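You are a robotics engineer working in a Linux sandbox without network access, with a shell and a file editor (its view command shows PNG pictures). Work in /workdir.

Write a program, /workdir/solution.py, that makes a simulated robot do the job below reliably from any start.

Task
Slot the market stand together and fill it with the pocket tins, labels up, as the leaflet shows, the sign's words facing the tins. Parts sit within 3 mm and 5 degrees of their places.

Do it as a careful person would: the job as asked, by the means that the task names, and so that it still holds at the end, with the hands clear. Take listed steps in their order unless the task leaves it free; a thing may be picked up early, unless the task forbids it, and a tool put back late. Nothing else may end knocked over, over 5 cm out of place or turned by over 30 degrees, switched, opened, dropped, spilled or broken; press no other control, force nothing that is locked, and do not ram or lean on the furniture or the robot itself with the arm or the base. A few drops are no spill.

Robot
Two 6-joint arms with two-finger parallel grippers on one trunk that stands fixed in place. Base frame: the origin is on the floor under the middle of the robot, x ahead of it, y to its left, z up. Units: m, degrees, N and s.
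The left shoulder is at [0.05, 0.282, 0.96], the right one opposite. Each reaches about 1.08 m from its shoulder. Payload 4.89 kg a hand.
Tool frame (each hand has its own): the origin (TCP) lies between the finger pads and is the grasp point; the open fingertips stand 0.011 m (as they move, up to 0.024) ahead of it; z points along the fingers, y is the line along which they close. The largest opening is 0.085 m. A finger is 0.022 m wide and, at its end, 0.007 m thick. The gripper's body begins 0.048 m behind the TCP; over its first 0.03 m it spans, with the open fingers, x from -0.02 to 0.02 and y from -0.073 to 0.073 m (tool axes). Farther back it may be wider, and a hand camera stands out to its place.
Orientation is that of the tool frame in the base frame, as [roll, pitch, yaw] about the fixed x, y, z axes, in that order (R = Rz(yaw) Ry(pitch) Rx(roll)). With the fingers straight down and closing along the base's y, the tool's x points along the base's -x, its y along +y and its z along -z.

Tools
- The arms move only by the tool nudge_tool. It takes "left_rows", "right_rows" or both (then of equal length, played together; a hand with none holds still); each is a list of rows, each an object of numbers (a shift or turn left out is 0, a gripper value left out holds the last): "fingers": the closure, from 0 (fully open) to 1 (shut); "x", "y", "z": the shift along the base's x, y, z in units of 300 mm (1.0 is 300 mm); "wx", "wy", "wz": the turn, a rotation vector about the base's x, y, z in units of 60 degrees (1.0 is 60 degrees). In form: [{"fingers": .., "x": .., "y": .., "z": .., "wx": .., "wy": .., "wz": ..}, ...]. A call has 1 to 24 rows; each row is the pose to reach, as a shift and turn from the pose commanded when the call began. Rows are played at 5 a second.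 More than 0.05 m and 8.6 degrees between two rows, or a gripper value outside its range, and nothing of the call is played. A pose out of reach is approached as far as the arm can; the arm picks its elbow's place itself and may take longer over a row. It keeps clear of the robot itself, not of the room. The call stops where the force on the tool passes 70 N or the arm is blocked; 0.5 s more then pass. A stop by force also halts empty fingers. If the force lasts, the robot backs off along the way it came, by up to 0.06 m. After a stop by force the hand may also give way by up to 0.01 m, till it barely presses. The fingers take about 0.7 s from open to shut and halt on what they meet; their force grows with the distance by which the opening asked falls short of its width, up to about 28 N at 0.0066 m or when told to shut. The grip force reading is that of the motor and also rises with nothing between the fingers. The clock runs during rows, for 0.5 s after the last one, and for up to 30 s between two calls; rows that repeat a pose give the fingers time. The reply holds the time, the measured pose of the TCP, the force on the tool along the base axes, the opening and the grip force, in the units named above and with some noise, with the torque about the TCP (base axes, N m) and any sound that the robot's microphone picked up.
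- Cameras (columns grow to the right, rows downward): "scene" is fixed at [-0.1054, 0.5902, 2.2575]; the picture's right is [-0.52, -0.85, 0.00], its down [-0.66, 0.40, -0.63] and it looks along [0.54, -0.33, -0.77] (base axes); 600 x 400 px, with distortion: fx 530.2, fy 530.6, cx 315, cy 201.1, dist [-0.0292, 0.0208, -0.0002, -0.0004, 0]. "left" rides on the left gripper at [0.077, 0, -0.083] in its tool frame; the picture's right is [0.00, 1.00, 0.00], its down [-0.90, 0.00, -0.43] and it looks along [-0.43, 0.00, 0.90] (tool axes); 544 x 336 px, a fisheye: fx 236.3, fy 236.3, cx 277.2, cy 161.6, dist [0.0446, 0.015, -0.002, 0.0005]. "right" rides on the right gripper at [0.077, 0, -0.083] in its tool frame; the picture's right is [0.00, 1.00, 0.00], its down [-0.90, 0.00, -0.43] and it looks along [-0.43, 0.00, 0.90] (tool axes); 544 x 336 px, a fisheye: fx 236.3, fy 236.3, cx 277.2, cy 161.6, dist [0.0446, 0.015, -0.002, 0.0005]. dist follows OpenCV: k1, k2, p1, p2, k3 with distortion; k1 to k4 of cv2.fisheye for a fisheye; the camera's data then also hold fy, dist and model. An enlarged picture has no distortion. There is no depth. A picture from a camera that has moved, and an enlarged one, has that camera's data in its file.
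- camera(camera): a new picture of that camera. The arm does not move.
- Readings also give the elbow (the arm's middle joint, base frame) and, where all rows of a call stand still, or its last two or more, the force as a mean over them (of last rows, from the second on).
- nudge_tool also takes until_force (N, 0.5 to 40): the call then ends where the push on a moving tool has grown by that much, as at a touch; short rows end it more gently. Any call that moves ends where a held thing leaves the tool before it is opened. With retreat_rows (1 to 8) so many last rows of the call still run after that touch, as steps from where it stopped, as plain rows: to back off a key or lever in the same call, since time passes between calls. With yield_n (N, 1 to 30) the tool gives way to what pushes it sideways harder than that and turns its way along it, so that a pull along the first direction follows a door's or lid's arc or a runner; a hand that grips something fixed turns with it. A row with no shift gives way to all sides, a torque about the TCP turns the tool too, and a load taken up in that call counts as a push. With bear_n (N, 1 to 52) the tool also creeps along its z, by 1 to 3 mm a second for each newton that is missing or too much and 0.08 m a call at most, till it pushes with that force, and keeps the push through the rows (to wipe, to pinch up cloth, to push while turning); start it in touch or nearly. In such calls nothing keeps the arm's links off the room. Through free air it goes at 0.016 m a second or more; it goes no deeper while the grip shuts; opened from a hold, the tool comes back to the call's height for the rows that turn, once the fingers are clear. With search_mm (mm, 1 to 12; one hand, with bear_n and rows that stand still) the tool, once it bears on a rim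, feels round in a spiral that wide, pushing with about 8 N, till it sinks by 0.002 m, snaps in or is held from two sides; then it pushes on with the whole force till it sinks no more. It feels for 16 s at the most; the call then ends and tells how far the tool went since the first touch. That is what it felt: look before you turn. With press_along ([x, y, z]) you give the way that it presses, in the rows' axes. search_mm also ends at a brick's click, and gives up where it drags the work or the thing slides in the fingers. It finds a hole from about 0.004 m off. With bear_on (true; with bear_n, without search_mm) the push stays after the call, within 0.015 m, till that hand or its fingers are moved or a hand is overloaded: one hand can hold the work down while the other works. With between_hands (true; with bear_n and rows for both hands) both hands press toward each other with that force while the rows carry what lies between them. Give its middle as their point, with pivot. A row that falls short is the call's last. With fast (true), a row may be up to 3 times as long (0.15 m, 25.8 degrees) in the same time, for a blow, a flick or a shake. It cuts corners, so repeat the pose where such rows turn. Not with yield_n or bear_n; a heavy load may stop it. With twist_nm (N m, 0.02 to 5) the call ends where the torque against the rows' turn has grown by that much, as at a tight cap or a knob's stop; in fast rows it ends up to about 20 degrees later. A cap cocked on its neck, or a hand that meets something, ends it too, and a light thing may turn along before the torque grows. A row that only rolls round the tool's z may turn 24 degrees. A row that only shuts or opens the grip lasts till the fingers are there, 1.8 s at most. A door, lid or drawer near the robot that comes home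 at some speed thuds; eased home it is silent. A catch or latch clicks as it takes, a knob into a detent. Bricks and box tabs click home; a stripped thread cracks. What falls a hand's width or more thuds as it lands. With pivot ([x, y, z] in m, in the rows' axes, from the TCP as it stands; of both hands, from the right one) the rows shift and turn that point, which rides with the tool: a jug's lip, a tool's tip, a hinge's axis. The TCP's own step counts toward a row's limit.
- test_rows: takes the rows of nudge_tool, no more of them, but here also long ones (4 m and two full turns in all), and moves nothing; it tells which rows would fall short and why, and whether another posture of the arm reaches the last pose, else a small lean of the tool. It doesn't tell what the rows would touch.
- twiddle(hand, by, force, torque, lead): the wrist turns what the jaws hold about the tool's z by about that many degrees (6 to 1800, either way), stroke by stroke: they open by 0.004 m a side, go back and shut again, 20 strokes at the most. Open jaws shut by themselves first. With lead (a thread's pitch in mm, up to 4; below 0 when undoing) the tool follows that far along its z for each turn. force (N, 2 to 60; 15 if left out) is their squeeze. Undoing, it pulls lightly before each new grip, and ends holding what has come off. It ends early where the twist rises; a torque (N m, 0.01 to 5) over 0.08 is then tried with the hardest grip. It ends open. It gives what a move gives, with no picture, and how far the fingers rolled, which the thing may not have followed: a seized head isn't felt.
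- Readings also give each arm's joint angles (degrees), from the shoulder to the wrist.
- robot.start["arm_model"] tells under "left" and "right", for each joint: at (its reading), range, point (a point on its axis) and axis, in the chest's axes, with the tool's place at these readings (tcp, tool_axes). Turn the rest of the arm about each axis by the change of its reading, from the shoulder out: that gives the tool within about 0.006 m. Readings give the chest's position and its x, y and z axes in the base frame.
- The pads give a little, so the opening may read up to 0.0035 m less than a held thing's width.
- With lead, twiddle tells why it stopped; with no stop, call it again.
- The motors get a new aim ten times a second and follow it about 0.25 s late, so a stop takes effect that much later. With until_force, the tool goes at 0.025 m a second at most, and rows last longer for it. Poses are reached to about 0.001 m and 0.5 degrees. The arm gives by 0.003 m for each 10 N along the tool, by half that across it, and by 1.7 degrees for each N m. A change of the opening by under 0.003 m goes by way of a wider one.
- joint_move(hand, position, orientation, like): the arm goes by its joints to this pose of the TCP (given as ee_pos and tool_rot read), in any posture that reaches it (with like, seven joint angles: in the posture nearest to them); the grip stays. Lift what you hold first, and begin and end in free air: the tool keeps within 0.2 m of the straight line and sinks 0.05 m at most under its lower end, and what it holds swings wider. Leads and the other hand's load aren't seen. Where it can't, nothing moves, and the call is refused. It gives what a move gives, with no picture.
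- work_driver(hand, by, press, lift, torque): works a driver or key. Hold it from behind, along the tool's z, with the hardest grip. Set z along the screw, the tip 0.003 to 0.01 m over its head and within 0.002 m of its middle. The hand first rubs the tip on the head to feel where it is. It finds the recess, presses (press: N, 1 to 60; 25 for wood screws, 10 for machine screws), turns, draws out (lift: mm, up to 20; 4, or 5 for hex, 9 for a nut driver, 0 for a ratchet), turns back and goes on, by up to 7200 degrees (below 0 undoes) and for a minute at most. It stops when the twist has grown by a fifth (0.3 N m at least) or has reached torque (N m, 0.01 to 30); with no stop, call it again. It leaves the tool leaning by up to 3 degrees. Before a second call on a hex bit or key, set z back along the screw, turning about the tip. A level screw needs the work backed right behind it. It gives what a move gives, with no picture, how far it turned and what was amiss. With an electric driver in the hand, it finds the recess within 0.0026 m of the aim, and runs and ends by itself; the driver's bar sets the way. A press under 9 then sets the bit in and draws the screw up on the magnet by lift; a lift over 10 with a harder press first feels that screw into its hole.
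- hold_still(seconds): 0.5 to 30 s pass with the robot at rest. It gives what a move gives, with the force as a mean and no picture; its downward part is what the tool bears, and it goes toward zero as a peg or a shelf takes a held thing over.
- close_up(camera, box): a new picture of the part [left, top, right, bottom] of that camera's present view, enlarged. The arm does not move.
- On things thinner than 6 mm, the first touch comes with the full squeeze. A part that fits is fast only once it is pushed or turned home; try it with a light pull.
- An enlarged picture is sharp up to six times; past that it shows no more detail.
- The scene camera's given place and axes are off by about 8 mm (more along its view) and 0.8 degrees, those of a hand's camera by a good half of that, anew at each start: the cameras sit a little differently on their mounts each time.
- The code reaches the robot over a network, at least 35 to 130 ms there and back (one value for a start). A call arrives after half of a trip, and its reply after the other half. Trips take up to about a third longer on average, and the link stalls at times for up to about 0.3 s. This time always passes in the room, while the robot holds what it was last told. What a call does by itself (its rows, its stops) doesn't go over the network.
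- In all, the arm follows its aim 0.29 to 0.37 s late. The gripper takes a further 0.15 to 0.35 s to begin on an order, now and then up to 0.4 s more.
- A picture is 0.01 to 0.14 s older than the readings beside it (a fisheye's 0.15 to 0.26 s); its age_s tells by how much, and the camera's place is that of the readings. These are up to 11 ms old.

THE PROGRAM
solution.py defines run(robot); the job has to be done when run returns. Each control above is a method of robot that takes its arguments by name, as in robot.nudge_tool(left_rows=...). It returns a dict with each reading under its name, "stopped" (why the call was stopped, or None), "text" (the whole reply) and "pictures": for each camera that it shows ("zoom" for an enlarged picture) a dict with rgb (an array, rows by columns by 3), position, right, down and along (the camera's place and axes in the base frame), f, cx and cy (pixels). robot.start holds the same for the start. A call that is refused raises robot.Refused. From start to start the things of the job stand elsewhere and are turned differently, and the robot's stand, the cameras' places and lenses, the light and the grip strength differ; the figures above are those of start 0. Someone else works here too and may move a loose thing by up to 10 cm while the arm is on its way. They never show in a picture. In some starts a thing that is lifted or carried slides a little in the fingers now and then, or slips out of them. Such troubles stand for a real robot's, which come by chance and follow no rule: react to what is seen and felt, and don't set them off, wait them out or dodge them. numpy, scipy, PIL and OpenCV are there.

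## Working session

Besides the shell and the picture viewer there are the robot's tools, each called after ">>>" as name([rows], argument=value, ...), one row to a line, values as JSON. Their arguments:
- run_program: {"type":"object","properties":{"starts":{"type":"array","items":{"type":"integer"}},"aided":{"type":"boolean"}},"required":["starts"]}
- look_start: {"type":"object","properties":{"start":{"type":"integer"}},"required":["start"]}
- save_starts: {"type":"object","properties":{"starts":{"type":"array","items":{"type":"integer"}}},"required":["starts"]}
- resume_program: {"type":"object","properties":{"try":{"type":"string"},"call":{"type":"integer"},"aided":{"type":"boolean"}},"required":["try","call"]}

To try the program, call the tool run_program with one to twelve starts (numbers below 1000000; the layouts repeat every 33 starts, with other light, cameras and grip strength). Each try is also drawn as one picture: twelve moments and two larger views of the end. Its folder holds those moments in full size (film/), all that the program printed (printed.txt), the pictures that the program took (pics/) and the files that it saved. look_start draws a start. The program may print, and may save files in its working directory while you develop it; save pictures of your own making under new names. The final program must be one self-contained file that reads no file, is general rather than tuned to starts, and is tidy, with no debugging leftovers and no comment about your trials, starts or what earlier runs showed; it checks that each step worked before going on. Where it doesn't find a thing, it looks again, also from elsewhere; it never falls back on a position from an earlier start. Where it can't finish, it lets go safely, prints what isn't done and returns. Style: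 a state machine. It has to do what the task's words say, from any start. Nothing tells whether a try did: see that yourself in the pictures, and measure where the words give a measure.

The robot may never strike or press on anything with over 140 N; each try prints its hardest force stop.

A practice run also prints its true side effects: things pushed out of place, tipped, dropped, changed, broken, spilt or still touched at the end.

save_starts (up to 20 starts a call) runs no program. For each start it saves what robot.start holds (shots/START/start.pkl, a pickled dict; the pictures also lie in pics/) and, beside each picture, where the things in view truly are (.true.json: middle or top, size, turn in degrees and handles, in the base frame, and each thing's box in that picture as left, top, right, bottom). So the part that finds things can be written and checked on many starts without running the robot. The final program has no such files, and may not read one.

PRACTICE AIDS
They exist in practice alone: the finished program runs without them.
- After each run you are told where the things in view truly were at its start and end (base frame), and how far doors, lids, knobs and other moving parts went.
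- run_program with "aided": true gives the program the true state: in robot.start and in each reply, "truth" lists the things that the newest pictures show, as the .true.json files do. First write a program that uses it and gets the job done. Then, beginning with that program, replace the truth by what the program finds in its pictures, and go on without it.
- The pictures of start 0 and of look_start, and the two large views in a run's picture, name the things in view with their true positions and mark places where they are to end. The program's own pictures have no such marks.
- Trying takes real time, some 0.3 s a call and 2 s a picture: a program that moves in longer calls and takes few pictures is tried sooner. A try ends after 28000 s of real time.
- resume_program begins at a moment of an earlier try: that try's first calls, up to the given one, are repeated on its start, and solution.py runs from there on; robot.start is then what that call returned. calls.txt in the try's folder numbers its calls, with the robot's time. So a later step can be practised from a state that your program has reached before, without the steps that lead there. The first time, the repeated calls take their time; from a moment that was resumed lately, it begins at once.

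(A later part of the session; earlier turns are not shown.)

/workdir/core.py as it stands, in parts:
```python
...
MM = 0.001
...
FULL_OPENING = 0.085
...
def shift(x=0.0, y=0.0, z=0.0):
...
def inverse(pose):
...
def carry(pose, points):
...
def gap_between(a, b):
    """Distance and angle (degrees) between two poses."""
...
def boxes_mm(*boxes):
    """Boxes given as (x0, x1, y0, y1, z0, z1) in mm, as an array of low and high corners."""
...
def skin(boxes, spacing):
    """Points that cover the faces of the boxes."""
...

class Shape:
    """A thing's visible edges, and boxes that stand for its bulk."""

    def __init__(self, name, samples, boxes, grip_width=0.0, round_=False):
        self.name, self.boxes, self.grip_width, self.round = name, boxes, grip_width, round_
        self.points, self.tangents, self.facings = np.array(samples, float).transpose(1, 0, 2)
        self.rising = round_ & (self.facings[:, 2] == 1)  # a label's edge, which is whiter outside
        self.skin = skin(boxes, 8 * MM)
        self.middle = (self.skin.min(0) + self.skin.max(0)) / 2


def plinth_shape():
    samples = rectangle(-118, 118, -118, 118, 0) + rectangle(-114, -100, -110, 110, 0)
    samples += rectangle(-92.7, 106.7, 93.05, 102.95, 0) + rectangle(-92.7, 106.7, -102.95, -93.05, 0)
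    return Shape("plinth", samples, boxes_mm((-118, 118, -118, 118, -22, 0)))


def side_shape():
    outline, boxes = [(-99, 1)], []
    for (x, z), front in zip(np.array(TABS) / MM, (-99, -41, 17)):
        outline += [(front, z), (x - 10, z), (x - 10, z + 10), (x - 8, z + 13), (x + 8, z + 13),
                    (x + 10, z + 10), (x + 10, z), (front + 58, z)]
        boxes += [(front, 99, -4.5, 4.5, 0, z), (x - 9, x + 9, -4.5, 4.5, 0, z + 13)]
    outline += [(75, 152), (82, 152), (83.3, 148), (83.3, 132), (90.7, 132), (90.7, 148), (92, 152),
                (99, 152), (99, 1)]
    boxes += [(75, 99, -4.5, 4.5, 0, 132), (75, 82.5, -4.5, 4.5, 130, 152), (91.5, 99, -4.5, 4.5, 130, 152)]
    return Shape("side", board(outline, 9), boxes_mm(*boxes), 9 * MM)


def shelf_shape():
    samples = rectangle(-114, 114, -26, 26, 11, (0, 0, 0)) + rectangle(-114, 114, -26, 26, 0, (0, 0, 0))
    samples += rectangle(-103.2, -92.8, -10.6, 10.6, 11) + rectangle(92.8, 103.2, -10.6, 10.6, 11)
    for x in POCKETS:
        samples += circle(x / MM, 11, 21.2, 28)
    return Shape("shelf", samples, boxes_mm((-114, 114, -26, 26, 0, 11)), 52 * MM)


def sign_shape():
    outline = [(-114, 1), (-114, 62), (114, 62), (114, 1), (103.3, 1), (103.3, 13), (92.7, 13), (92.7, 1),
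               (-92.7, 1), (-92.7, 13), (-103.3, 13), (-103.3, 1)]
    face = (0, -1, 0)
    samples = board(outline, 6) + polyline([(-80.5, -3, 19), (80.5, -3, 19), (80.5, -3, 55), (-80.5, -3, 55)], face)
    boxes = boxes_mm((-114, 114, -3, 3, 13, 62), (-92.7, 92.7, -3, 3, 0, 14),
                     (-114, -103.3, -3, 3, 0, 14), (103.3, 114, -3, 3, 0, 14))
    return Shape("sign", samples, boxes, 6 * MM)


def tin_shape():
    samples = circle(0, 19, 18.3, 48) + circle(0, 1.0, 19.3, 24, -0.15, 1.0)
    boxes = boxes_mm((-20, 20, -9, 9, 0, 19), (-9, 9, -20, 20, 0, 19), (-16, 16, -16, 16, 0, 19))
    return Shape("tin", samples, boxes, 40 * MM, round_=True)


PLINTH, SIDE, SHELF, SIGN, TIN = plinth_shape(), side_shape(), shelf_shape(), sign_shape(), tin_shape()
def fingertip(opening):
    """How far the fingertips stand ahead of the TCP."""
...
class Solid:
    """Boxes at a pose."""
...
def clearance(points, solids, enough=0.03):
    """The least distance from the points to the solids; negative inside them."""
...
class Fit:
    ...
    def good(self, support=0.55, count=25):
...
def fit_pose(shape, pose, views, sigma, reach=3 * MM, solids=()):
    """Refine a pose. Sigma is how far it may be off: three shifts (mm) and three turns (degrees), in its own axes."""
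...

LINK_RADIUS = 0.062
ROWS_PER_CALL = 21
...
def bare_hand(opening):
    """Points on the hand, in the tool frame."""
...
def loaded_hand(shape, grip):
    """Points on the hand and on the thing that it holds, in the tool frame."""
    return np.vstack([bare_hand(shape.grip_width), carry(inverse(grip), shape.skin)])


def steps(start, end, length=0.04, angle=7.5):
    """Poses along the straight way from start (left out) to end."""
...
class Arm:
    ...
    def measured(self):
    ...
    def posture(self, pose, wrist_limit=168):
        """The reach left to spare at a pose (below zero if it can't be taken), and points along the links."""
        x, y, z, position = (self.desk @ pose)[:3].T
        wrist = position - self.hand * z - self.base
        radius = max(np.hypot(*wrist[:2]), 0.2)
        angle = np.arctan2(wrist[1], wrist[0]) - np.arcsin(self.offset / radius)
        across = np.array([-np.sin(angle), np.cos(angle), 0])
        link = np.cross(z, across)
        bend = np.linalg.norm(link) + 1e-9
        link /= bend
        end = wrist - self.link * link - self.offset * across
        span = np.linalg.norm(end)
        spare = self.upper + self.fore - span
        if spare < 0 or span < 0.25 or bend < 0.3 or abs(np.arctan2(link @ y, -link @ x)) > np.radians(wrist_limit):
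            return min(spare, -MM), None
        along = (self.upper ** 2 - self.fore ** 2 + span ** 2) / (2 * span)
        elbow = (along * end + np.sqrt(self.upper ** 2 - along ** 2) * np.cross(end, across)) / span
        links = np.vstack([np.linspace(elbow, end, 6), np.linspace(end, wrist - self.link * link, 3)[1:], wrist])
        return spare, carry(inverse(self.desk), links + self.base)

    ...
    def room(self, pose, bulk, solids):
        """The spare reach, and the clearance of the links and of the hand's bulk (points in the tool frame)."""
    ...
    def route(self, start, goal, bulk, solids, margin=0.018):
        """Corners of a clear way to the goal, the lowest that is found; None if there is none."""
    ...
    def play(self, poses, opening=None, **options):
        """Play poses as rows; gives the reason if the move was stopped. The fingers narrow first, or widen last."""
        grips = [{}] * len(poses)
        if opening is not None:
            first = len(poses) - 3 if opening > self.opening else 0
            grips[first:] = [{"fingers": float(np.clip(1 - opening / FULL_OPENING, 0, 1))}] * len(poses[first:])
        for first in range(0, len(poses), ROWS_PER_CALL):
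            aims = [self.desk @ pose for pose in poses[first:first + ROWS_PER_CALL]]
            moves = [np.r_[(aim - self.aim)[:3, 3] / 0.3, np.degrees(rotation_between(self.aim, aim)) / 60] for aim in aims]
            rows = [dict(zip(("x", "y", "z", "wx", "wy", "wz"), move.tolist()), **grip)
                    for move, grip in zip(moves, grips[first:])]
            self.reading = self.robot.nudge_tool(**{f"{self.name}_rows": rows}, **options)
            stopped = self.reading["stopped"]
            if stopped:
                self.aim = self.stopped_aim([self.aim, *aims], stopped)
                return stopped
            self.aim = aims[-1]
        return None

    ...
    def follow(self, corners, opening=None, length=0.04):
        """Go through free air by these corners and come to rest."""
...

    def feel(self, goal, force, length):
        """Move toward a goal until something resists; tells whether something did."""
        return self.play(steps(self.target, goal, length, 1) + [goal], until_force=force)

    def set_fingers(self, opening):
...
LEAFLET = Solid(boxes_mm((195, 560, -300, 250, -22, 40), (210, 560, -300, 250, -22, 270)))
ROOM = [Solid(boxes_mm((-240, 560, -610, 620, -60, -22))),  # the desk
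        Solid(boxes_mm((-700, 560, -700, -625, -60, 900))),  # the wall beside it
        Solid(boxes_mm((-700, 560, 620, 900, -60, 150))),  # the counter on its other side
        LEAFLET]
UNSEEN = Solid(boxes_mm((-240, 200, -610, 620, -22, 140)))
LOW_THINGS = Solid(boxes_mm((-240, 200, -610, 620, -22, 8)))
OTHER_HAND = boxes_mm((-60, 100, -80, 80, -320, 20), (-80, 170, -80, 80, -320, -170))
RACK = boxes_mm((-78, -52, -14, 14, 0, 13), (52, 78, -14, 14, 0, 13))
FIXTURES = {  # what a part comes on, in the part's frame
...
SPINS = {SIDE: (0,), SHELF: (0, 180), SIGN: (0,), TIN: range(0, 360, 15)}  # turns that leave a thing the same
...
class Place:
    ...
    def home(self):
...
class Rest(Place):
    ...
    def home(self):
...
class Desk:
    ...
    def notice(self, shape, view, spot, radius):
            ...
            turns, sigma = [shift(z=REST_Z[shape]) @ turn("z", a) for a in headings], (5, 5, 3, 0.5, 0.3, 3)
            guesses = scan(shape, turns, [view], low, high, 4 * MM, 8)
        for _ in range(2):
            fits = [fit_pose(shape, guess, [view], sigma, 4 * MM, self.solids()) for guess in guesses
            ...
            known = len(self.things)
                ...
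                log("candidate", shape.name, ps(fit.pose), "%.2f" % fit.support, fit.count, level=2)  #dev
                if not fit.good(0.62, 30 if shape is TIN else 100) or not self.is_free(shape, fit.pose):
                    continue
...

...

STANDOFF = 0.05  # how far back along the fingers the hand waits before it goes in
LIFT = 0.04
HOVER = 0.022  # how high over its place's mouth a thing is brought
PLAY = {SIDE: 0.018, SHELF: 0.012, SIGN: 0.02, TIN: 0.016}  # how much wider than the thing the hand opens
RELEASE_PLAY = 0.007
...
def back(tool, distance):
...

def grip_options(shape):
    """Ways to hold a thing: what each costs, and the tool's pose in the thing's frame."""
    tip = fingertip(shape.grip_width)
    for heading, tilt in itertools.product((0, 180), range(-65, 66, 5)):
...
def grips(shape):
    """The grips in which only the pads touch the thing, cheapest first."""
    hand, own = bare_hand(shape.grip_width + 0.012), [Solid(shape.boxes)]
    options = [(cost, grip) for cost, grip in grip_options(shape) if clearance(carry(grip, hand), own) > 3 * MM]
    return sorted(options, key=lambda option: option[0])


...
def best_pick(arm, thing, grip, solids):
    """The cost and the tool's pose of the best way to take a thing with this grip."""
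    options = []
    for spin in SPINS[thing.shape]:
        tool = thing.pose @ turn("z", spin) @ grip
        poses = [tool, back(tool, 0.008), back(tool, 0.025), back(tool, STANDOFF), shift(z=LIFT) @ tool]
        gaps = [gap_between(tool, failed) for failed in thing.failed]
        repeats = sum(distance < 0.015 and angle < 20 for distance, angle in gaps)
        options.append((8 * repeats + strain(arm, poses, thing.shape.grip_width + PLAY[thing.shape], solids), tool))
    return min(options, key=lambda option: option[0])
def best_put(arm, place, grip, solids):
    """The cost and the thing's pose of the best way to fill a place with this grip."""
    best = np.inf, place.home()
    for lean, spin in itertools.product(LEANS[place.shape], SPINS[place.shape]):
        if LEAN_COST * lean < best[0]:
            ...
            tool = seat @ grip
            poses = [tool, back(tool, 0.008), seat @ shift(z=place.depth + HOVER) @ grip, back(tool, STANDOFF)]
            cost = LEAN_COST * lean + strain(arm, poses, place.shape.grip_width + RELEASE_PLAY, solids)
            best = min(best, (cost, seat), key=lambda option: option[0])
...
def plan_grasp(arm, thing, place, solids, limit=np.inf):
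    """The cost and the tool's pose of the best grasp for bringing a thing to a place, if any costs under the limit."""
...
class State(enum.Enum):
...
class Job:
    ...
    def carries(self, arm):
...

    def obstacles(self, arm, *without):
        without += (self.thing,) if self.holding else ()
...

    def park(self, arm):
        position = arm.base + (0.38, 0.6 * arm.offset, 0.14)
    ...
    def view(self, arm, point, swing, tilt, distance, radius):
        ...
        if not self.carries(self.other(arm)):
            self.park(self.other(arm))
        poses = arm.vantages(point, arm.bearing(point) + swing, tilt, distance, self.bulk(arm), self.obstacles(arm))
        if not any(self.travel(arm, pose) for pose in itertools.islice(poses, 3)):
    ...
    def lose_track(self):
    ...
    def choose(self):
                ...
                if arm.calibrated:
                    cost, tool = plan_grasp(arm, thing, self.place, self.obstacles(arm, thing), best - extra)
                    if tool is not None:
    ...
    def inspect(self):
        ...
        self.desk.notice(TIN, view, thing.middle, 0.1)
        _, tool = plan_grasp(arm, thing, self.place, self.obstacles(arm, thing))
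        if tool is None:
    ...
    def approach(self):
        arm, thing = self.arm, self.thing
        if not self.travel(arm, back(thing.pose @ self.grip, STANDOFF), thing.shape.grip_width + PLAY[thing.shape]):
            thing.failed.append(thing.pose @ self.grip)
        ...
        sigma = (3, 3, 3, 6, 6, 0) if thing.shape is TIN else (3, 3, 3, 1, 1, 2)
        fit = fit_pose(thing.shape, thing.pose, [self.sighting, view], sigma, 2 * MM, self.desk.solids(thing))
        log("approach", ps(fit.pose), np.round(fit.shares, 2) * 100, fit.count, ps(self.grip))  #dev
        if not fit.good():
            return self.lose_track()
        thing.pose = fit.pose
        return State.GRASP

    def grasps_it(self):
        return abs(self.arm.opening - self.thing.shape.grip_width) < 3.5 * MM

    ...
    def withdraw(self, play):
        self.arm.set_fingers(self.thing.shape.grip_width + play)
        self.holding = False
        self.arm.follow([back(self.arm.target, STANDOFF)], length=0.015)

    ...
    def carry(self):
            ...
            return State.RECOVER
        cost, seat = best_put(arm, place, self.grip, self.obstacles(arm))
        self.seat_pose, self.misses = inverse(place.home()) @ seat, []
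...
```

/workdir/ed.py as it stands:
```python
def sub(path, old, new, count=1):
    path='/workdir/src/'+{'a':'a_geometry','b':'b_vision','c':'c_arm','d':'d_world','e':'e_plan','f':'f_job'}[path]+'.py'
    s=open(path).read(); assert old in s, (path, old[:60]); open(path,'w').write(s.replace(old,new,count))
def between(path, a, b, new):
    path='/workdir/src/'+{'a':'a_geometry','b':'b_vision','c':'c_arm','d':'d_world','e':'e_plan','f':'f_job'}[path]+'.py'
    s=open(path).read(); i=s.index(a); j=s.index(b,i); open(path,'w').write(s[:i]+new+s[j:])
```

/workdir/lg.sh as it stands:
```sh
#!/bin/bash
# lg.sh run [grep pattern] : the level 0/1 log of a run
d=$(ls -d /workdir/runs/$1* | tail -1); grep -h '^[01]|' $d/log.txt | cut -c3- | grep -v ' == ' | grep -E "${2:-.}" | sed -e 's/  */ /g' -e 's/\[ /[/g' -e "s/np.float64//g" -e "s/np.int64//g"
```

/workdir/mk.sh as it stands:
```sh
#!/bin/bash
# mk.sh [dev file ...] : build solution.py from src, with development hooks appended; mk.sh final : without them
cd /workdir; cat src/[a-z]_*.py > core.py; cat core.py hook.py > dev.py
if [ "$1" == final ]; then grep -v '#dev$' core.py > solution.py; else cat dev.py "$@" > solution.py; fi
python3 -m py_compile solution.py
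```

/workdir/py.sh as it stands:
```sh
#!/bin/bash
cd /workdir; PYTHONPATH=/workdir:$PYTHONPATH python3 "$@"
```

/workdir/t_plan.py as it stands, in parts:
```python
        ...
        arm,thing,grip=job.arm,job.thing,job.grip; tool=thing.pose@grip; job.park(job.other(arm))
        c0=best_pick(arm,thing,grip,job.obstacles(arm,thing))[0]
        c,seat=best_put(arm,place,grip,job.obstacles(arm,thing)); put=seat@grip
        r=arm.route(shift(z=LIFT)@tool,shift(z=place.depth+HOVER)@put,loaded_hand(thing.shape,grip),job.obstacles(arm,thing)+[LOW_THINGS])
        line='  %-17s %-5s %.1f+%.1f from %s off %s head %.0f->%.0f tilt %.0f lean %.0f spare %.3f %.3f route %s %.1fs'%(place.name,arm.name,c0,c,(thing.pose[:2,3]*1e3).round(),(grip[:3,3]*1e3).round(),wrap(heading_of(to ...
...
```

```bash
cd /workdir && for p in 014 015 016; do python3 sm.py $p | grep pecks | cut -c1-60; done; ./lg.sh 016_start41 | awk '/carry sign/{p=1} p&&/ (carry|peck|verify|in hand) /{print}' | cut -d' ' -f3- | sed -e 's/\] \[.*//' | tr '\n' ';' | cut -c1-1900
```

```text
014_start0 pecks 11111111111111(42)1 {'SEARCH': 7, 'CHOOSE':
014_start14 pecks 111111(36)00 {'CHOOSE': 8, 'ALIGN': 12, 'R
014_start5 pecks 111111111111111 {'SEARCH': 1, 'CHOOSE': 17}
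014_start8 pecks 111111181111112 {'SEARCH': 9, 'CHOOSE': 24,
015_start0 pecks 1(14)111111121211121 {'SEARCH': 1, 'CHOOSE'
015_start10 pecks 48110101110111111113 {'SEARCH': 1, 'RECOVE
015_start14 pecks 41111116121111(28)22 {'SEARCH': 2, 'CHOOSE
015_start22 pecks 111111111111115 {'SEARCH': 2, 'CHOOSE': 18
015_start28 pecks 111111111111115 {'SEARCH': 1, 'CHOOSE': 17
015_start3 pecks 013110111(14) {'SEARCH': 9, 'CHOOSE': 17, '
016_start14 pecks 11111110101010101010101 {'REVIEW': 0} 253 
016_start22 pecks 111111111111111 {'SEARCH': 1, 'CHOOSE': 17
016_start3 pecks 511111111111213 {} 321 685s cpu 98 s
016_start34 pecks 001 {'SEARCH': 9, 'RECOVER': 1, 'CHOOSE': 
016_start38 pecks (21)0 {'CHOOSE': 1, 'ALIGN': 4, 'REVIEW': 
016_start41 pecks 231401(11)111111111(21)2(21)1(18) {'SEARCH
carry sign 28.2 [0. 2.9 0.3;in hand [-1.1 0.3 -1.7;peck [0. 0.;peck [-0.2 0.2;peck [0. 0.6;peck [0.2 0.6;peck [0.2 0. ;peck [-0.4 -1. ;peck [1.6 0.2;in hand [0.5 0.2 -0.4;peck [-1.8 0. ;peck [0. -1.8;peck [0.2 -1.6;peck [0. 1.8;peck [0.4 -1.4;peck [0. 2.2;peck [0.4 1.8;in hand [-0.1 0.2 -0.2;peck [1.4 -1. ;peck [1.8 1. ;peck [2. -0.8;peck [1.4 -1.8;peck [-1.6 0. ;peck [0.4 2.4;peck [1. -2.6;carry rest 0.2 [0. 0. 0.;in hand [1.3 -0.2 -0.5;peck [0. 0.;peck [-0.4 0.2;carry sign 24.7 [0. 2.4 0.2;in hand [-0.9 0.2 -1.5;peck [0. 0.;peck [0. -0.2;peck [0. -0.4;peck [0.2 -0.4;peck [0. -0.6;peck [-0.6 -0.6;peck [-1. -0.8;in hand [0.5 0.1 -1.1;peck [-0.2 -1.4;peck [1.6 0.6;peck [-1.4 -1. ;peck [0. 2.;peck [0. 2.2;peck [0. -2.;peck [0.2 2.4;in hand [0. 0. 0.2;peck [2. -0.4;peck [1.8 -0.8;peck [1.8 -0.8;peck [1.6 -1.2;peck [-2.4 0.2;peck [0. -2.6;peck [0.2 -2.8;carry rest 0.2 [0. 0. 0.;in hand [0.5 -0.3 -0.5;peck [0. 0.;carry sign 24.8 [0. 2.4 0.2;in hand [-1. 0.1 -1.6;peck [0. 0.;peck [0.2 -0.4;peck [0.2 -0.4;peck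 [0. -0.8;peck [-0.2 -0.6;peck [0.2 -0.8;peck [-0.2 -1. ;in hand [0.7 0.1 -0.5;peck [-1.6 -0.6;peck [0. 1.6;peck [0. 2.;peck [0. -1.4;peck [0. -1.8;peck [0. 1.4;peck [0.2 2. ;in hand [0.9 -0.1 2.2;peck [2. -0.2;peck [2. -0.6;peck [2. -1.;peck [-2.2 0.4;verify [-1.2 -0.9 -0.7;
```

```bash
cd /workdir && python3 - <<'E'
from ed import *
import re
# shapes: width by closing axis
between('a','class Shape:','def plinth_shape','''class Shape:
    """A thing's visible edges, and boxes that stand for its bulk.

    Spans tell, for each axis along which fingers can close on it, where they then touch it (mm).
    """

    def __init__(self, name, samples, boxes, round_=False, **spans):
        self.name, self.boxes, self.round = name, boxes, round_
        self.spans = {"xyz".index(axis): np.array(span) * MM for axis, span in spans.items()}
        self.points, self.tangents, self.facings = np.array(samples, float).transpose(1, 0, 2)
        self.rising = round_ & (self.facings[:, 2] == 1)  # a label's edge, which is whiter outside
        self.skin = skin(boxes, 8 * MM)
        self.middle = (self.skin.min(0) + self.skin.max(0)) / 2

    def closing_axis(self, grip):
        return max(self.spans, key=lambda axis: abs(grip[axis, 1]))

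    def width(self, grip):
        """How wide the thing is between the pads; a grip is the tool's pose in the thing's frame."""
        return np.ptp(self.spans[self.closing_axis(grip)])


''')
sub('a','boxes_mm(*boxes), 9 * MM)','boxes_mm(*boxes), x=(75, 99), y=(-4.5, 4.5))')
sub('a','0, 11)), 52 * MM)','0, 11)), y=(-26, 26), z=(0, 11))')
sub('a','boxes, 6 * MM)','boxes, y=(-3, 3), z=(0, 62))')
sub('a','boxes, 40 * MM, round_=True)','boxes, round_=True, x=(-20, 20), y=(-20, 20), z=(0, 19))')
# arm
sub('c','LINK_RADIUS = 0.062','LINK_RADIUS = 0.066')
sub('c','bare_hand(shape.grip_width), carry','bare_hand(shape.width(grip)), carry')
sub('c','''        radius = max(np.hypot(*wrist[:2]), 0.2)
''','''        radius = np.hypot(*wrist[:2])
        if radius < 0.24:
            return -MM, None
''')
sub('c','''            stopped = self.reading["stopped"]
            if stopped:''','''            stopped = self.reading["stopped"]
            if not stopped and "as far as the arm can" in self.reading["text"]:
                stopped = gap_between(self.measured(), aims[-1])[0] > 2.5 * MM and "the rows fell short"
            if stopped:''')
sub('c','''            self.aim = aims[-1]
        return None''','''            self.aim = self.measured() if options.keys() & {"yield_n", "bear_n"} else aims[-1]
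        return None''')
sub('c','''    def feel(self, goal, force, length):
        """Move toward a goal until something resists; tells whether something did."""
        return self.play(steps(self.target, goal, length, 1) + [goal], until_force=force)''','''    def feel(self, goal, force, length, **options):
        """Move toward a goal until something resists; tells whether something did."""
        return self.play(steps(self.target, goal, length, 1) + [goal], until_force=force, **options)''')
# room
between('d','ROOM = [','UNSEEN =','''ROOM = [Solid(boxes_mm((-240, 560, -610, 620, -60, -22))),  # the desk
        Solid(boxes_mm((-900, 560, -700, -602, -60, 900))),  # the wall beside it
        Solid(boxes_mm((-900, 560, 582, 900, -60, 142), (-900, 560, 700, 900, 142, 260),
                       (-220, 120, 700, 1000, 142, 540))),  # the counter on its other side, and what stands on it
        LEAFLET]
''')
sub('d','OTHER_HAND = boxes_mm((-60, 100, -80, 80, -320, 20), (-80, 170, -80, 80, -320, -170))\n','')
# plan
sub('e','STANDOFF = 0.05  # how far back along the fingers the hand waits before it goes in\n','')
sub('e','''def grip_options(shape):
    """Ways to hold a thing: what each costs, and the tool's pose in the thing's frame."""
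    tip = fingertip(shape.grip_width)''','''def standoff(shape, grip):
    """How far the hand has to draw back along its fingers to be clear of the thing."""
    x, _, z = carry(inverse(grip), shape.skin).T
    return max(0.05, 0.04 - z[np.abs(x) < 0.022].min())


def grip_options(shape):
    """Ways to hold a thing: what each costs, and the tool's pose in the thing's frame."""
    tip = fingertip(np.ptp(shape.spans[1]))''')
sub('e','''    hand, own = bare_hand(shape.grip_width + 0.012), [Solid(shape.boxes)]
    options = [(cost, grip) for cost, grip in grip_options(shape) if clearance(carry(grip, hand), own) > 3 * MM]
''','''    options = [(cost, grip) for cost, grip in grip_options(shape)
               if clearance(carry(grip, bare_hand(shape.width(grip) + 0.012)), [Solid(shape.boxes)]) > 3 * MM]
''')
sub('e','''    options = []
    for spin in SPINS[thing.shape]:''','''    options, clear = [], standoff(thing.shape, grip)
    for spin in SPINS[thing.shape]:''')
sub('e','back(tool, 0.025), back(tool, STANDOFF), shift(z=LIFT) @ tool]','back(tool, 0.025), back(tool, clear), shift(z=LIFT) @ tool]')
sub('e','thing.shape.grip_width + PLAY[thing.shape], solids), tool))','thing.shape.width(grip) + PLAY[thing.shape], solids), tool))')
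sub('e','    best = np.inf, place.home()\n','    best, clear = (np.inf, place.home()), standoff(place.shape, grip)\n')
sub('e','@ grip, back(tool, STANDOFF)]','@ grip, back(tool, clear)]')
sub('e','place.shape.grip_width + RELEASE_PLAY','place.shape.width(grip) + RELEASE_PLAY')
# job
between('f','    def obstacles(self, arm, *without):','    def park(self','''    def fixed(self, *without):
        """What is in the way of either arm."""
        without += (self.thing,) if self.holding else ()
        solids = [*ROOM, *self.desk.fixtures, *self.desk.solids(*without)]
        return solids if self.desk.surveyed else solids + [UNSEEN]

    def obstacles(self, arm):
        other = self.other(arm)
        return self.fixed() + other.solids + ([self.thing.solid] if self.carries(other) else [])

    def travel(self, arm, goal, opening=FULL_OPENING):
        """Go to a pose if there is a clear way; an empty hand may first have to draw back."""
        bulk, solids = self.bulk(arm, min(opening, arm.opening)), self.obstacles(arm) + [LOW_THINGS]
        corners = arm.route(arm.target, goal, bulk, solids)
        if self.carries(arm):
            if corners:
                arm.follow(corners, length=0.03)
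            return bool(corners)
        drawn_back = back(arm.target, 0.06)
        if not corners and arm.room(drawn_back, bulk, solids)[1] > arm.room(arm.target, bulk, solids)[1]:
            corners = arm.route(drawn_back, goal, bulk, solids)
            corners = corners and [drawn_back, *corners]
        if corners:
            arm.follow(corners, opening)
        return bool(corners)

''')
sub('f','self.obstacles(arm, thing), best - extra)','self.fixed(thing), best - extra)')
sub('f','plan_grasp(arm, thing, self.place, self.obstacles(arm, thing))','plan_grasp(arm, thing, self.place, self.fixed(thing))')
sub('f','''        if not self.travel(arm, back(thing.pose @ self.grip, STANDOFF), thing.shape.grip_width + PLAY[thing.shape]):''','''        waiting = back(thing.pose @ self.grip, standoff(thing.shape, self.grip))
        if not self.travel(arm, waiting, thing.shape.width(self.grip) + PLAY[thing.shape]):''')
sub('f','''        if not fit.good():
            return self.lose_track()
        thing.pose = fit.pose
        return State.GRASP''','''        if not fit.good() and not fit_pose(thing.shape, fit.pose, [view], np.array(sigma) / 3, 1.5 * MM, solids).good(0.7):
            return self.lose_track()
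        thing.pose = fit.pose
        return State.GRASP''')
sub('f','''        fit = fit_pose(thing.shape, thing.pose, [self.sighting, view], sigma, 2 * MM, self.desk.solids(thing))''','''        solids = self.desk.solids(thing)
        fit = fit_pose(thing.shape, thing.pose, [self.sighting, view], sigma, 2 * MM, solids)''')
sub('f','self.arm.opening - self.thing.shape.grip_width)','self.arm.opening - self.thing.shape.width(self.grip))')
sub('f','''        self.arm.set_fingers(self.thing.shape.grip_width + play)
        self.holding = False
        self.arm.follow([back(self.arm.target, STANDOFF)], length=0.015)''','''        self.arm.set_fingers(self.thing.shape.width(self.grip) + play)
        self.holding = False
        self.arm.follow([back(self.arm.target, standoff(self.thing.shape, self.grip))], length=0.015)''')
sub('f','''        cost, seat = best_put(arm, place, self.grip, self.obstacles(arm))''','''        self.park(self.other(arm))
        cost, seat = best_put(arm, place, self.grip, self.fixed())''')
sub('d','if not fit.good(0.62, 30 if shape is TIN else 100)','if not (fit.good(0.62, 30) if shape is TIN else fit.good(0.68, 100))')
E
sed -i 's/job.obstacles(arm,thing)+/job.fixed(thing)+job.other(arm).solids+/; s/job.obstacles(arm,thing)/job.fixed(thing)/g; s/shift(z=place.depth+HOVER)@put/seat@shift(z=place.depth+HOVER)@grip/' t_plan.py; grep -n grip_width src/*; ./mk.sh; (./py.sh t_plan.py -b $(seq 0 15) > /tmp/p1.txt & ./py.sh t_plan.py -b $(seq 16 32) > /tmp/p2.txt; wait); cat /tmp/p1.txt /tmp/p2.txt | cut -c1-160
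```

```text
src/c_arm.py:83:        return float(np.clip(self.read("grip_width"), 0, FULL_OPENING))
start 0 15    right side NONE 1 
start 1 15    right side NONE 1 
start 2 15    right side NONE 1 
start 3 15 
start 4 15 
start 5 15 
start 6 15 
start 7 15 
start 8 15 
start 9 15    right side NONE 1 
start 10 15 
start 11 15 
start 12 15 
start 13 15    right side NONE 1 
start 14 15 
start 15 15 
start 16 15 
start 17 15 
start 18 15    right side NONE 1 
start 19 15    right side NONE 1 
start 20 15 
start 21 15 
start 22 15    right side NONE 1    calendula tin 3 NONE 1 
start 23 15    right side NONE 1 
start 24 15    right side NONE 1 
start 25 15    right side NONE 1 
start 26 15    right side NONE 1 
start 27 15    right side NONE 1 
start 28 15 
start 29 15    right side NONE 1 
start 30 15 
start 31 15    right side NONE 1 
start 32 15 
```

```bash
cd /workdir && wc -l src/*.py && cat src/a_geometry.py
```

```text
  279 src/a_geometry.py
  254 src/b_vision.py
  283 src/c_arm.py
  213 src/d_world.py
  148 src/e_plan.py
  510 src/f_job.py
 1687 total
"""Slot the market stand together and fill it with the pocket tins.

The job follows the leaflet: two sides, three shelves, the calendula, comfrey
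and lavender tins from the lowest shelf up, and last the sign.

Things are found by fitting their edges to enlarged pictures of the hand
cameras. Poses are 4 x 4 matrices in the desk frame: its origin is the middle
of the plinth's top, x points to the back of the stand, y to the left, z up.
"""
import enum
import functools
import itertools

import cv2
import numpy as np
from scipy.optimize import least_squares
from scipy.spatial.transform import Rotation

MM = 0.001
UP = np.array([0.0, 0.0, 1.0])
FULL_OPENING = 0.085
SPARE_REACH = 4 * MM

# The kit's dimensions.
DESK_Z = -22 * MM
MAT_Z = -13 * MM
GROOVE_X, GROOVE_Y, GROOVE_DEPTH = 7 * MM, 98 * MM, 14 * MM
TABS = [(-71 * MM, 34 * MM), (-13 * MM, 64 * MM), (45 * MM, 94 * MM)]  # along a side, tread height
TAB_HEIGHT = 13 * MM
FORK_X, FORK_TOP, SIGN_SEAT, NOTCH = 87 * MM, 152 * MM, 120 * MM, 12 * MM
POCKETS = (-60 * MM, 0.0, 60 * MM)
POCKET_FLOOR = 5.5 * MM
ROW_COLOURS = ("calendula", "comfrey", "lavender")


# ---------------------------------------------------------------- poses

def shift(x=0.0, y=0.0, z=0.0):
    pose = np.eye(4)
    pose[:3, 3] = x, y, z
    return pose


def turn(axes, degrees):
    pose = np.eye(4)
    pose[:3, :3] = Rotation.from_euler(axes, degrees, degrees=True).as_matrix()
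    return pose


def twist(vector):
    """The pose of a shift (first three numbers) and a rotation vector (last three)."""
    pose = shift(*vector[:3])
    pose[:3, :3] = cv2.Rodrigues(np.array(vector[3:], float))[0]
    return pose


def inverse(pose):
    result = np.eye(4)
    result[:3, :3] = pose[:3, :3].T
    result[:3, 3] = -pose[:3, :3].T @ pose[:3, 3]
    return result


def carry(pose, points):
    return np.asarray(points) @ pose[:3, :3].T + pose[:3, 3]


def placed(pose, position):
    """The same orientation at another position."""
    result = pose.copy()
    result[:3, 3] = position
    return result


def rotation_between(start, end):
    return Rotation.from_matrix(end[:3, :3] @ start[:3, :3].T).as_rotvec()


def gap_between(a, b):
    """Distance and angle (degrees) between two poses."""
    return np.linalg.norm(a[:3, 3] - b[:3, 3]), np.degrees(np.linalg.norm(rotation_between(a, b)))


def heading_of(pose):
    """The turn about the vertical, read from the y axis."""
    return np.degrees(np.arctan2(-pose[0, 1], pose[1, 1]))


def tilt_of(pose):
    return np.degrees(np.arccos(np.clip(pose[2, 2], -1, 1)))


def wrap(degrees):
    return (degrees + 180) % 360 - 180


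def hand_pose(heading, tilt):
    """Fingers down, leaning by tilt toward the heading; the camera trails behind."""
    return turn("yz", [180 - tilt, heading])


# ---------------------------------------------------------------- models of the things

def boxes_mm(*boxes):
    """Boxes given as (x0, x1, y0, y1, z0, z1) in mm, as an array of low and high corners."""
    return np.sort(np.array(boxes, float).reshape(-1, 3, 2), axis=2).transpose(0, 2, 1) * MM


def corners_of(boxes, margin=0.0):
    """The corners of one box round them all."""
    return np.array(list(itertools.product(*zip(boxes[:, 0].min(0) - margin, boxes[:, 1].max(0) + margin))))


def skin(boxes, spacing):
    """Points that cover the faces of the boxes."""
    points = []
    for low, high in boxes:
        axes = [np.linspace(a, b, int(np.ceil((b - a) / spacing)) + 1) for a, b in zip(low, high)]
        grid = np.stack(np.meshgrid(*axes), -1).reshape(-1, 3)
        points.append(grid[((grid == low) | (grid == high)).any(1)])
    return np.vstack(points)


def polyline(corners, facing=(0, 0, 0), closed=True):
    """Samples (point, tangent, facing) along straight edges between corners given in mm."""
    corners = np.array(corners, float) * MM
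    samples = []
    for a, b in list(zip(corners, np.roll(corners, -1, 0)))[:None if closed else -1]:
        length = np.linalg.norm(b - a)
        if length > 5 * MM:
            count = int(np.clip(length / (3 * MM), 3, 30))
            for part in np.linspace(2 * MM / length, 1 - 2 * MM / length, count):
                samples.append([a + part * (b - a), (b - a) / length, facing])
    return samples


def rectangle(x0, x1, y0, y1, z, facing=(0, 0, 1)):
    return polyline([(x0, y0, z), (x1, y0, z), (x1, y1, z), (x0, y1, z)], facing)


def circle(x, z, radius, count, rise=1.0, outward=0.0):
    samples = []
    for angle in np.arange(count) * 2 * np.pi / count:
        out = np.array([np.cos(angle), np.sin(angle), 0])
        samples.append([(radius * out + (x, 0, z)) * MM, np.cross(UP, out), rise * UP + outward * out])
    return samples


def board(outline, thickness):
    """The edges of an upright board with this outline (x, z)."""
    half = thickness / 2
    samples = [s for y in (-half, half) for s in polyline([(x, y, z) for x, z in outline])]
    return samples + [s for x, z in outline for s in polyline([(x, -half, z), (x, half, z)], closed=False)]


class Shape:
    """A thing's visible edges, and boxes that stand for its bulk.

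    Spans tell, for each axis along which fingers can close on it, where they then touch it (mm).
    """

    def __init__(self, name, samples, boxes, round_=False, **spans):
        self.name, self.boxes, self.round = name, boxes, round_
        self.spans = {"xyz".index(axis): np.array(span) * MM for axis, span in spans.items()}
        self.points, self.tangents, self.facings = np.array(samples, float).transpose(1, 0, 2)
        self.rising = round_ & (self.facings[:, 2] == 1)  # a label's edge, which is whiter outside
        self.skin = skin(boxes, 8 * MM)
        self.middle = (self.skin.min(0) + self.skin.max(0)) / 2

    def closing_axis(self, grip):
        return max(self.spans, key=lambda axis: abs(grip[axis, 1]))

    def width(self, grip):
        """How wide the thing is between the pads; a grip is the tool's pose in the thing's frame."""
        return np.ptp(self.spans[self.closing_axis(grip)])


def plinth_shape():
    samples = rectangle(-118, 118, -118, 118, 0) + rectangle(-114, -100, -110, 110, 0)
    samples += rectangle(-92.7, 106.7, 93.05, 102.95, 0) + rectangle(-92.7, 106.7, -102.95, -93.05, 0)
    return Shape("plinth", samples, boxes_mm((-118, 118, -118, 118, -22, 0)))


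def side_shape():
    outline, boxes = [(-99, 1)], []
    for (x, z), front in zip(np.array(TABS) / MM, (-99, -41, 17)):
        outline += [(front, z), (x - 10, z), (x - 10, z + 10), (x - 8, z + 13), (x + 8, z + 13),
                    (x + 10, z + 10), (x + 10, z), (front + 58, z)]
        boxes += [(front, 99, -4.5, 4.5, 0, z), (x - 9, x + 9, -4.5, 4.5, 0, z + 13)]
    outline += [(75, 152), (82, 152), (83.3, 148), (83.3, 132), (90.7, 132), (90.7, 148), (92, 152),
                (99, 152), (99, 1)]
    boxes += [(75, 99, -4.5, 4.5, 0, 132), (75, 82.5, -4.5, 4.5, 130, 152), (91.5, 99, -4.5, 4.5, 130, 152)]
    return Shape("side", board(outline, 9), boxes_mm(*boxes), x=(75, 99), y=(-4.5, 4.5))


def shelf_shape():
    samples = rectangle(-114, 114, -26, 26, 11, (0, 0, 0)) + rectangle(-114, 114, -26, 26, 0, (0, 0, 0))
    samples += rectangle(-103.2, -92.8, -10.6, 10.6, 11) + rectangle(92.8, 103.2, -10.6, 10.6, 11)
    for x in POCKETS:
        samples += circle(x / MM, 11, 21.2, 28)
    return Shape("shelf", samples, boxes_mm((-114, 114, -26, 26, 0, 11)), y=(-26, 26), z=(0, 11))


def sign_shape():
    outline = [(-114, 1), (-114, 62), (114, 62), (114, 1), (103.3, 1), (103.3, 13), (92.7, 13), (92.7, 1),
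               (-92.7, 1), (-92.7, 13), (-103.3, 13), (-103.3, 1)]
    face = (0, -1, 0)
    samples = board(outline, 6) + polyline([(-80.5, -3, 19), (80.5, -3, 19), (80.5, -3, 55), (-80.5, -3, 55)], face)
    boxes = boxes_mm((-114, 114, -3, 3, 13, 62), (-92.7, 92.7, -3, 3, 0, 14),
                     (-114, -103.3, -3, 3, 0, 14), (103.3, 114, -3, 3, 0, 14))
    return Shape("sign", samples, boxes, y=(-3, 3), z=(0, 62))


def tin_shape():
    samples = circle(0, 19, 18.3, 48) + circle(0, 1.0, 19.3, 24, -0.15, 1.0)
    boxes = boxes_mm((-20, 20, -9, 9, 0, 19), (-9, 9, -20, 20, 0, 19), (-16, 16, -16, 16, 0, 19))
    return Shape("tin", samples, boxes, round_=True, x=(-20, 20), y=(-20, 20), z=(0, 19))


PLINTH, SIDE, SHELF, SIGN, TIN = plinth_shape(), side_shape(), shelf_shape(), sign_shape(), tin_shape()


def fingertip(opening):
    """How far the fingertips stand ahead of the TCP."""
    return np.sqrt(0.0572 ** 2 - (opening / 2 - 0.006) ** 2) - 0.0331


def gripper_boxes(opening):
    tip, gap = fingertip(opening) / MM, opening / 2 / MM
    boxes = [(-20, 20, -40, 40, -90, -48), (-39, 39, -39, 39, -200, -88)]
    for s in (-1, 1):
        boxes += [(-11, 11, s * gap, s * (gap + 7), tip - 36, tip),
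                  (-8, 8, s * (gap + 7), s * (gap + 12), tip - 36, tip - 8),
                  (-18, 18, s * gap, s * (gap + 16), -60, tip - 33),
                  (-14, 14, s * gap, s * (gap + 31), -60, tip - 41),
                  (-20, 20, s * 30, s * max(62, gap + 31), -90, -46)]
    return boxes_mm(*boxes)


CAMERA_BOXES = boxes_mm((64, 102, -15, 15, -113, -76), (38, 70, -7, 7, -127, -98), (-58, -28, -22, 22, -120, -76))


class Solid:
    """Boxes at a pose."""

    def __init__(self, boxes, pose=np.eye(4)):
        self.boxes, self.back = boxes, inverse(pose)
        corners = carry(pose, corners_of(boxes))
        self.low, self.high = corners.min(0), corners.max(0)


def hidden(eye, points, solids):
    """Which points the solids hide from the eye."""
    result = np.zeros(len(points), bool)
    for solid in solids:
        origin = carry(solid.back, eye)
        rays = (carry(solid.back, points) - origin)[:, None] + 1e-12
        a, b = (solid.boxes[:, 0] + 0.3 * MM - origin) / rays, (solid.boxes[:, 1] - 0.3 * MM - origin) / rays
        enter, leave = np.minimum(a, b).max(2), np.maximum(a, b).min(2)
        result |= ((enter < leave) & (enter < 1) & (leave > 0)).any(1)
    return result


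def clearance(points, solids, enough=0.03):
    """The least distance from the points to the solids; negative inside them."""
    x, y, z = np.ascontiguousarray(points.T)
    least, low, high = enough, np.array([x.min(), y.min(), z.min()]), np.array([x.max(), y.max(), z.max()])
    for solid in solids:
        (x0, y0, z0), (x1, y1, z1) = solid.low - max(least, 0), solid.high + max(least, 0)
        if low[2] < z1 and low[1] < y1 and high[1] > y0 and low[0] < x1 and high[0] > x0:
            near = points[(z < z1) & (z > z0) & (y < y1) & (y > y0) & (x < x1) & (x > x0)]
            if len(near):
                near = carry(solid.back, near)[:, None]
                beyond = np.maximum(solid.boxes[:, 0] - near, near - solid.boxes[:, 1])
                distance = np.linalg.norm(np.maximum(beyond, 0), axis=2) + np.minimum(beyond.max(2), 0)
                least = min(least, distance.min())
    return least
```

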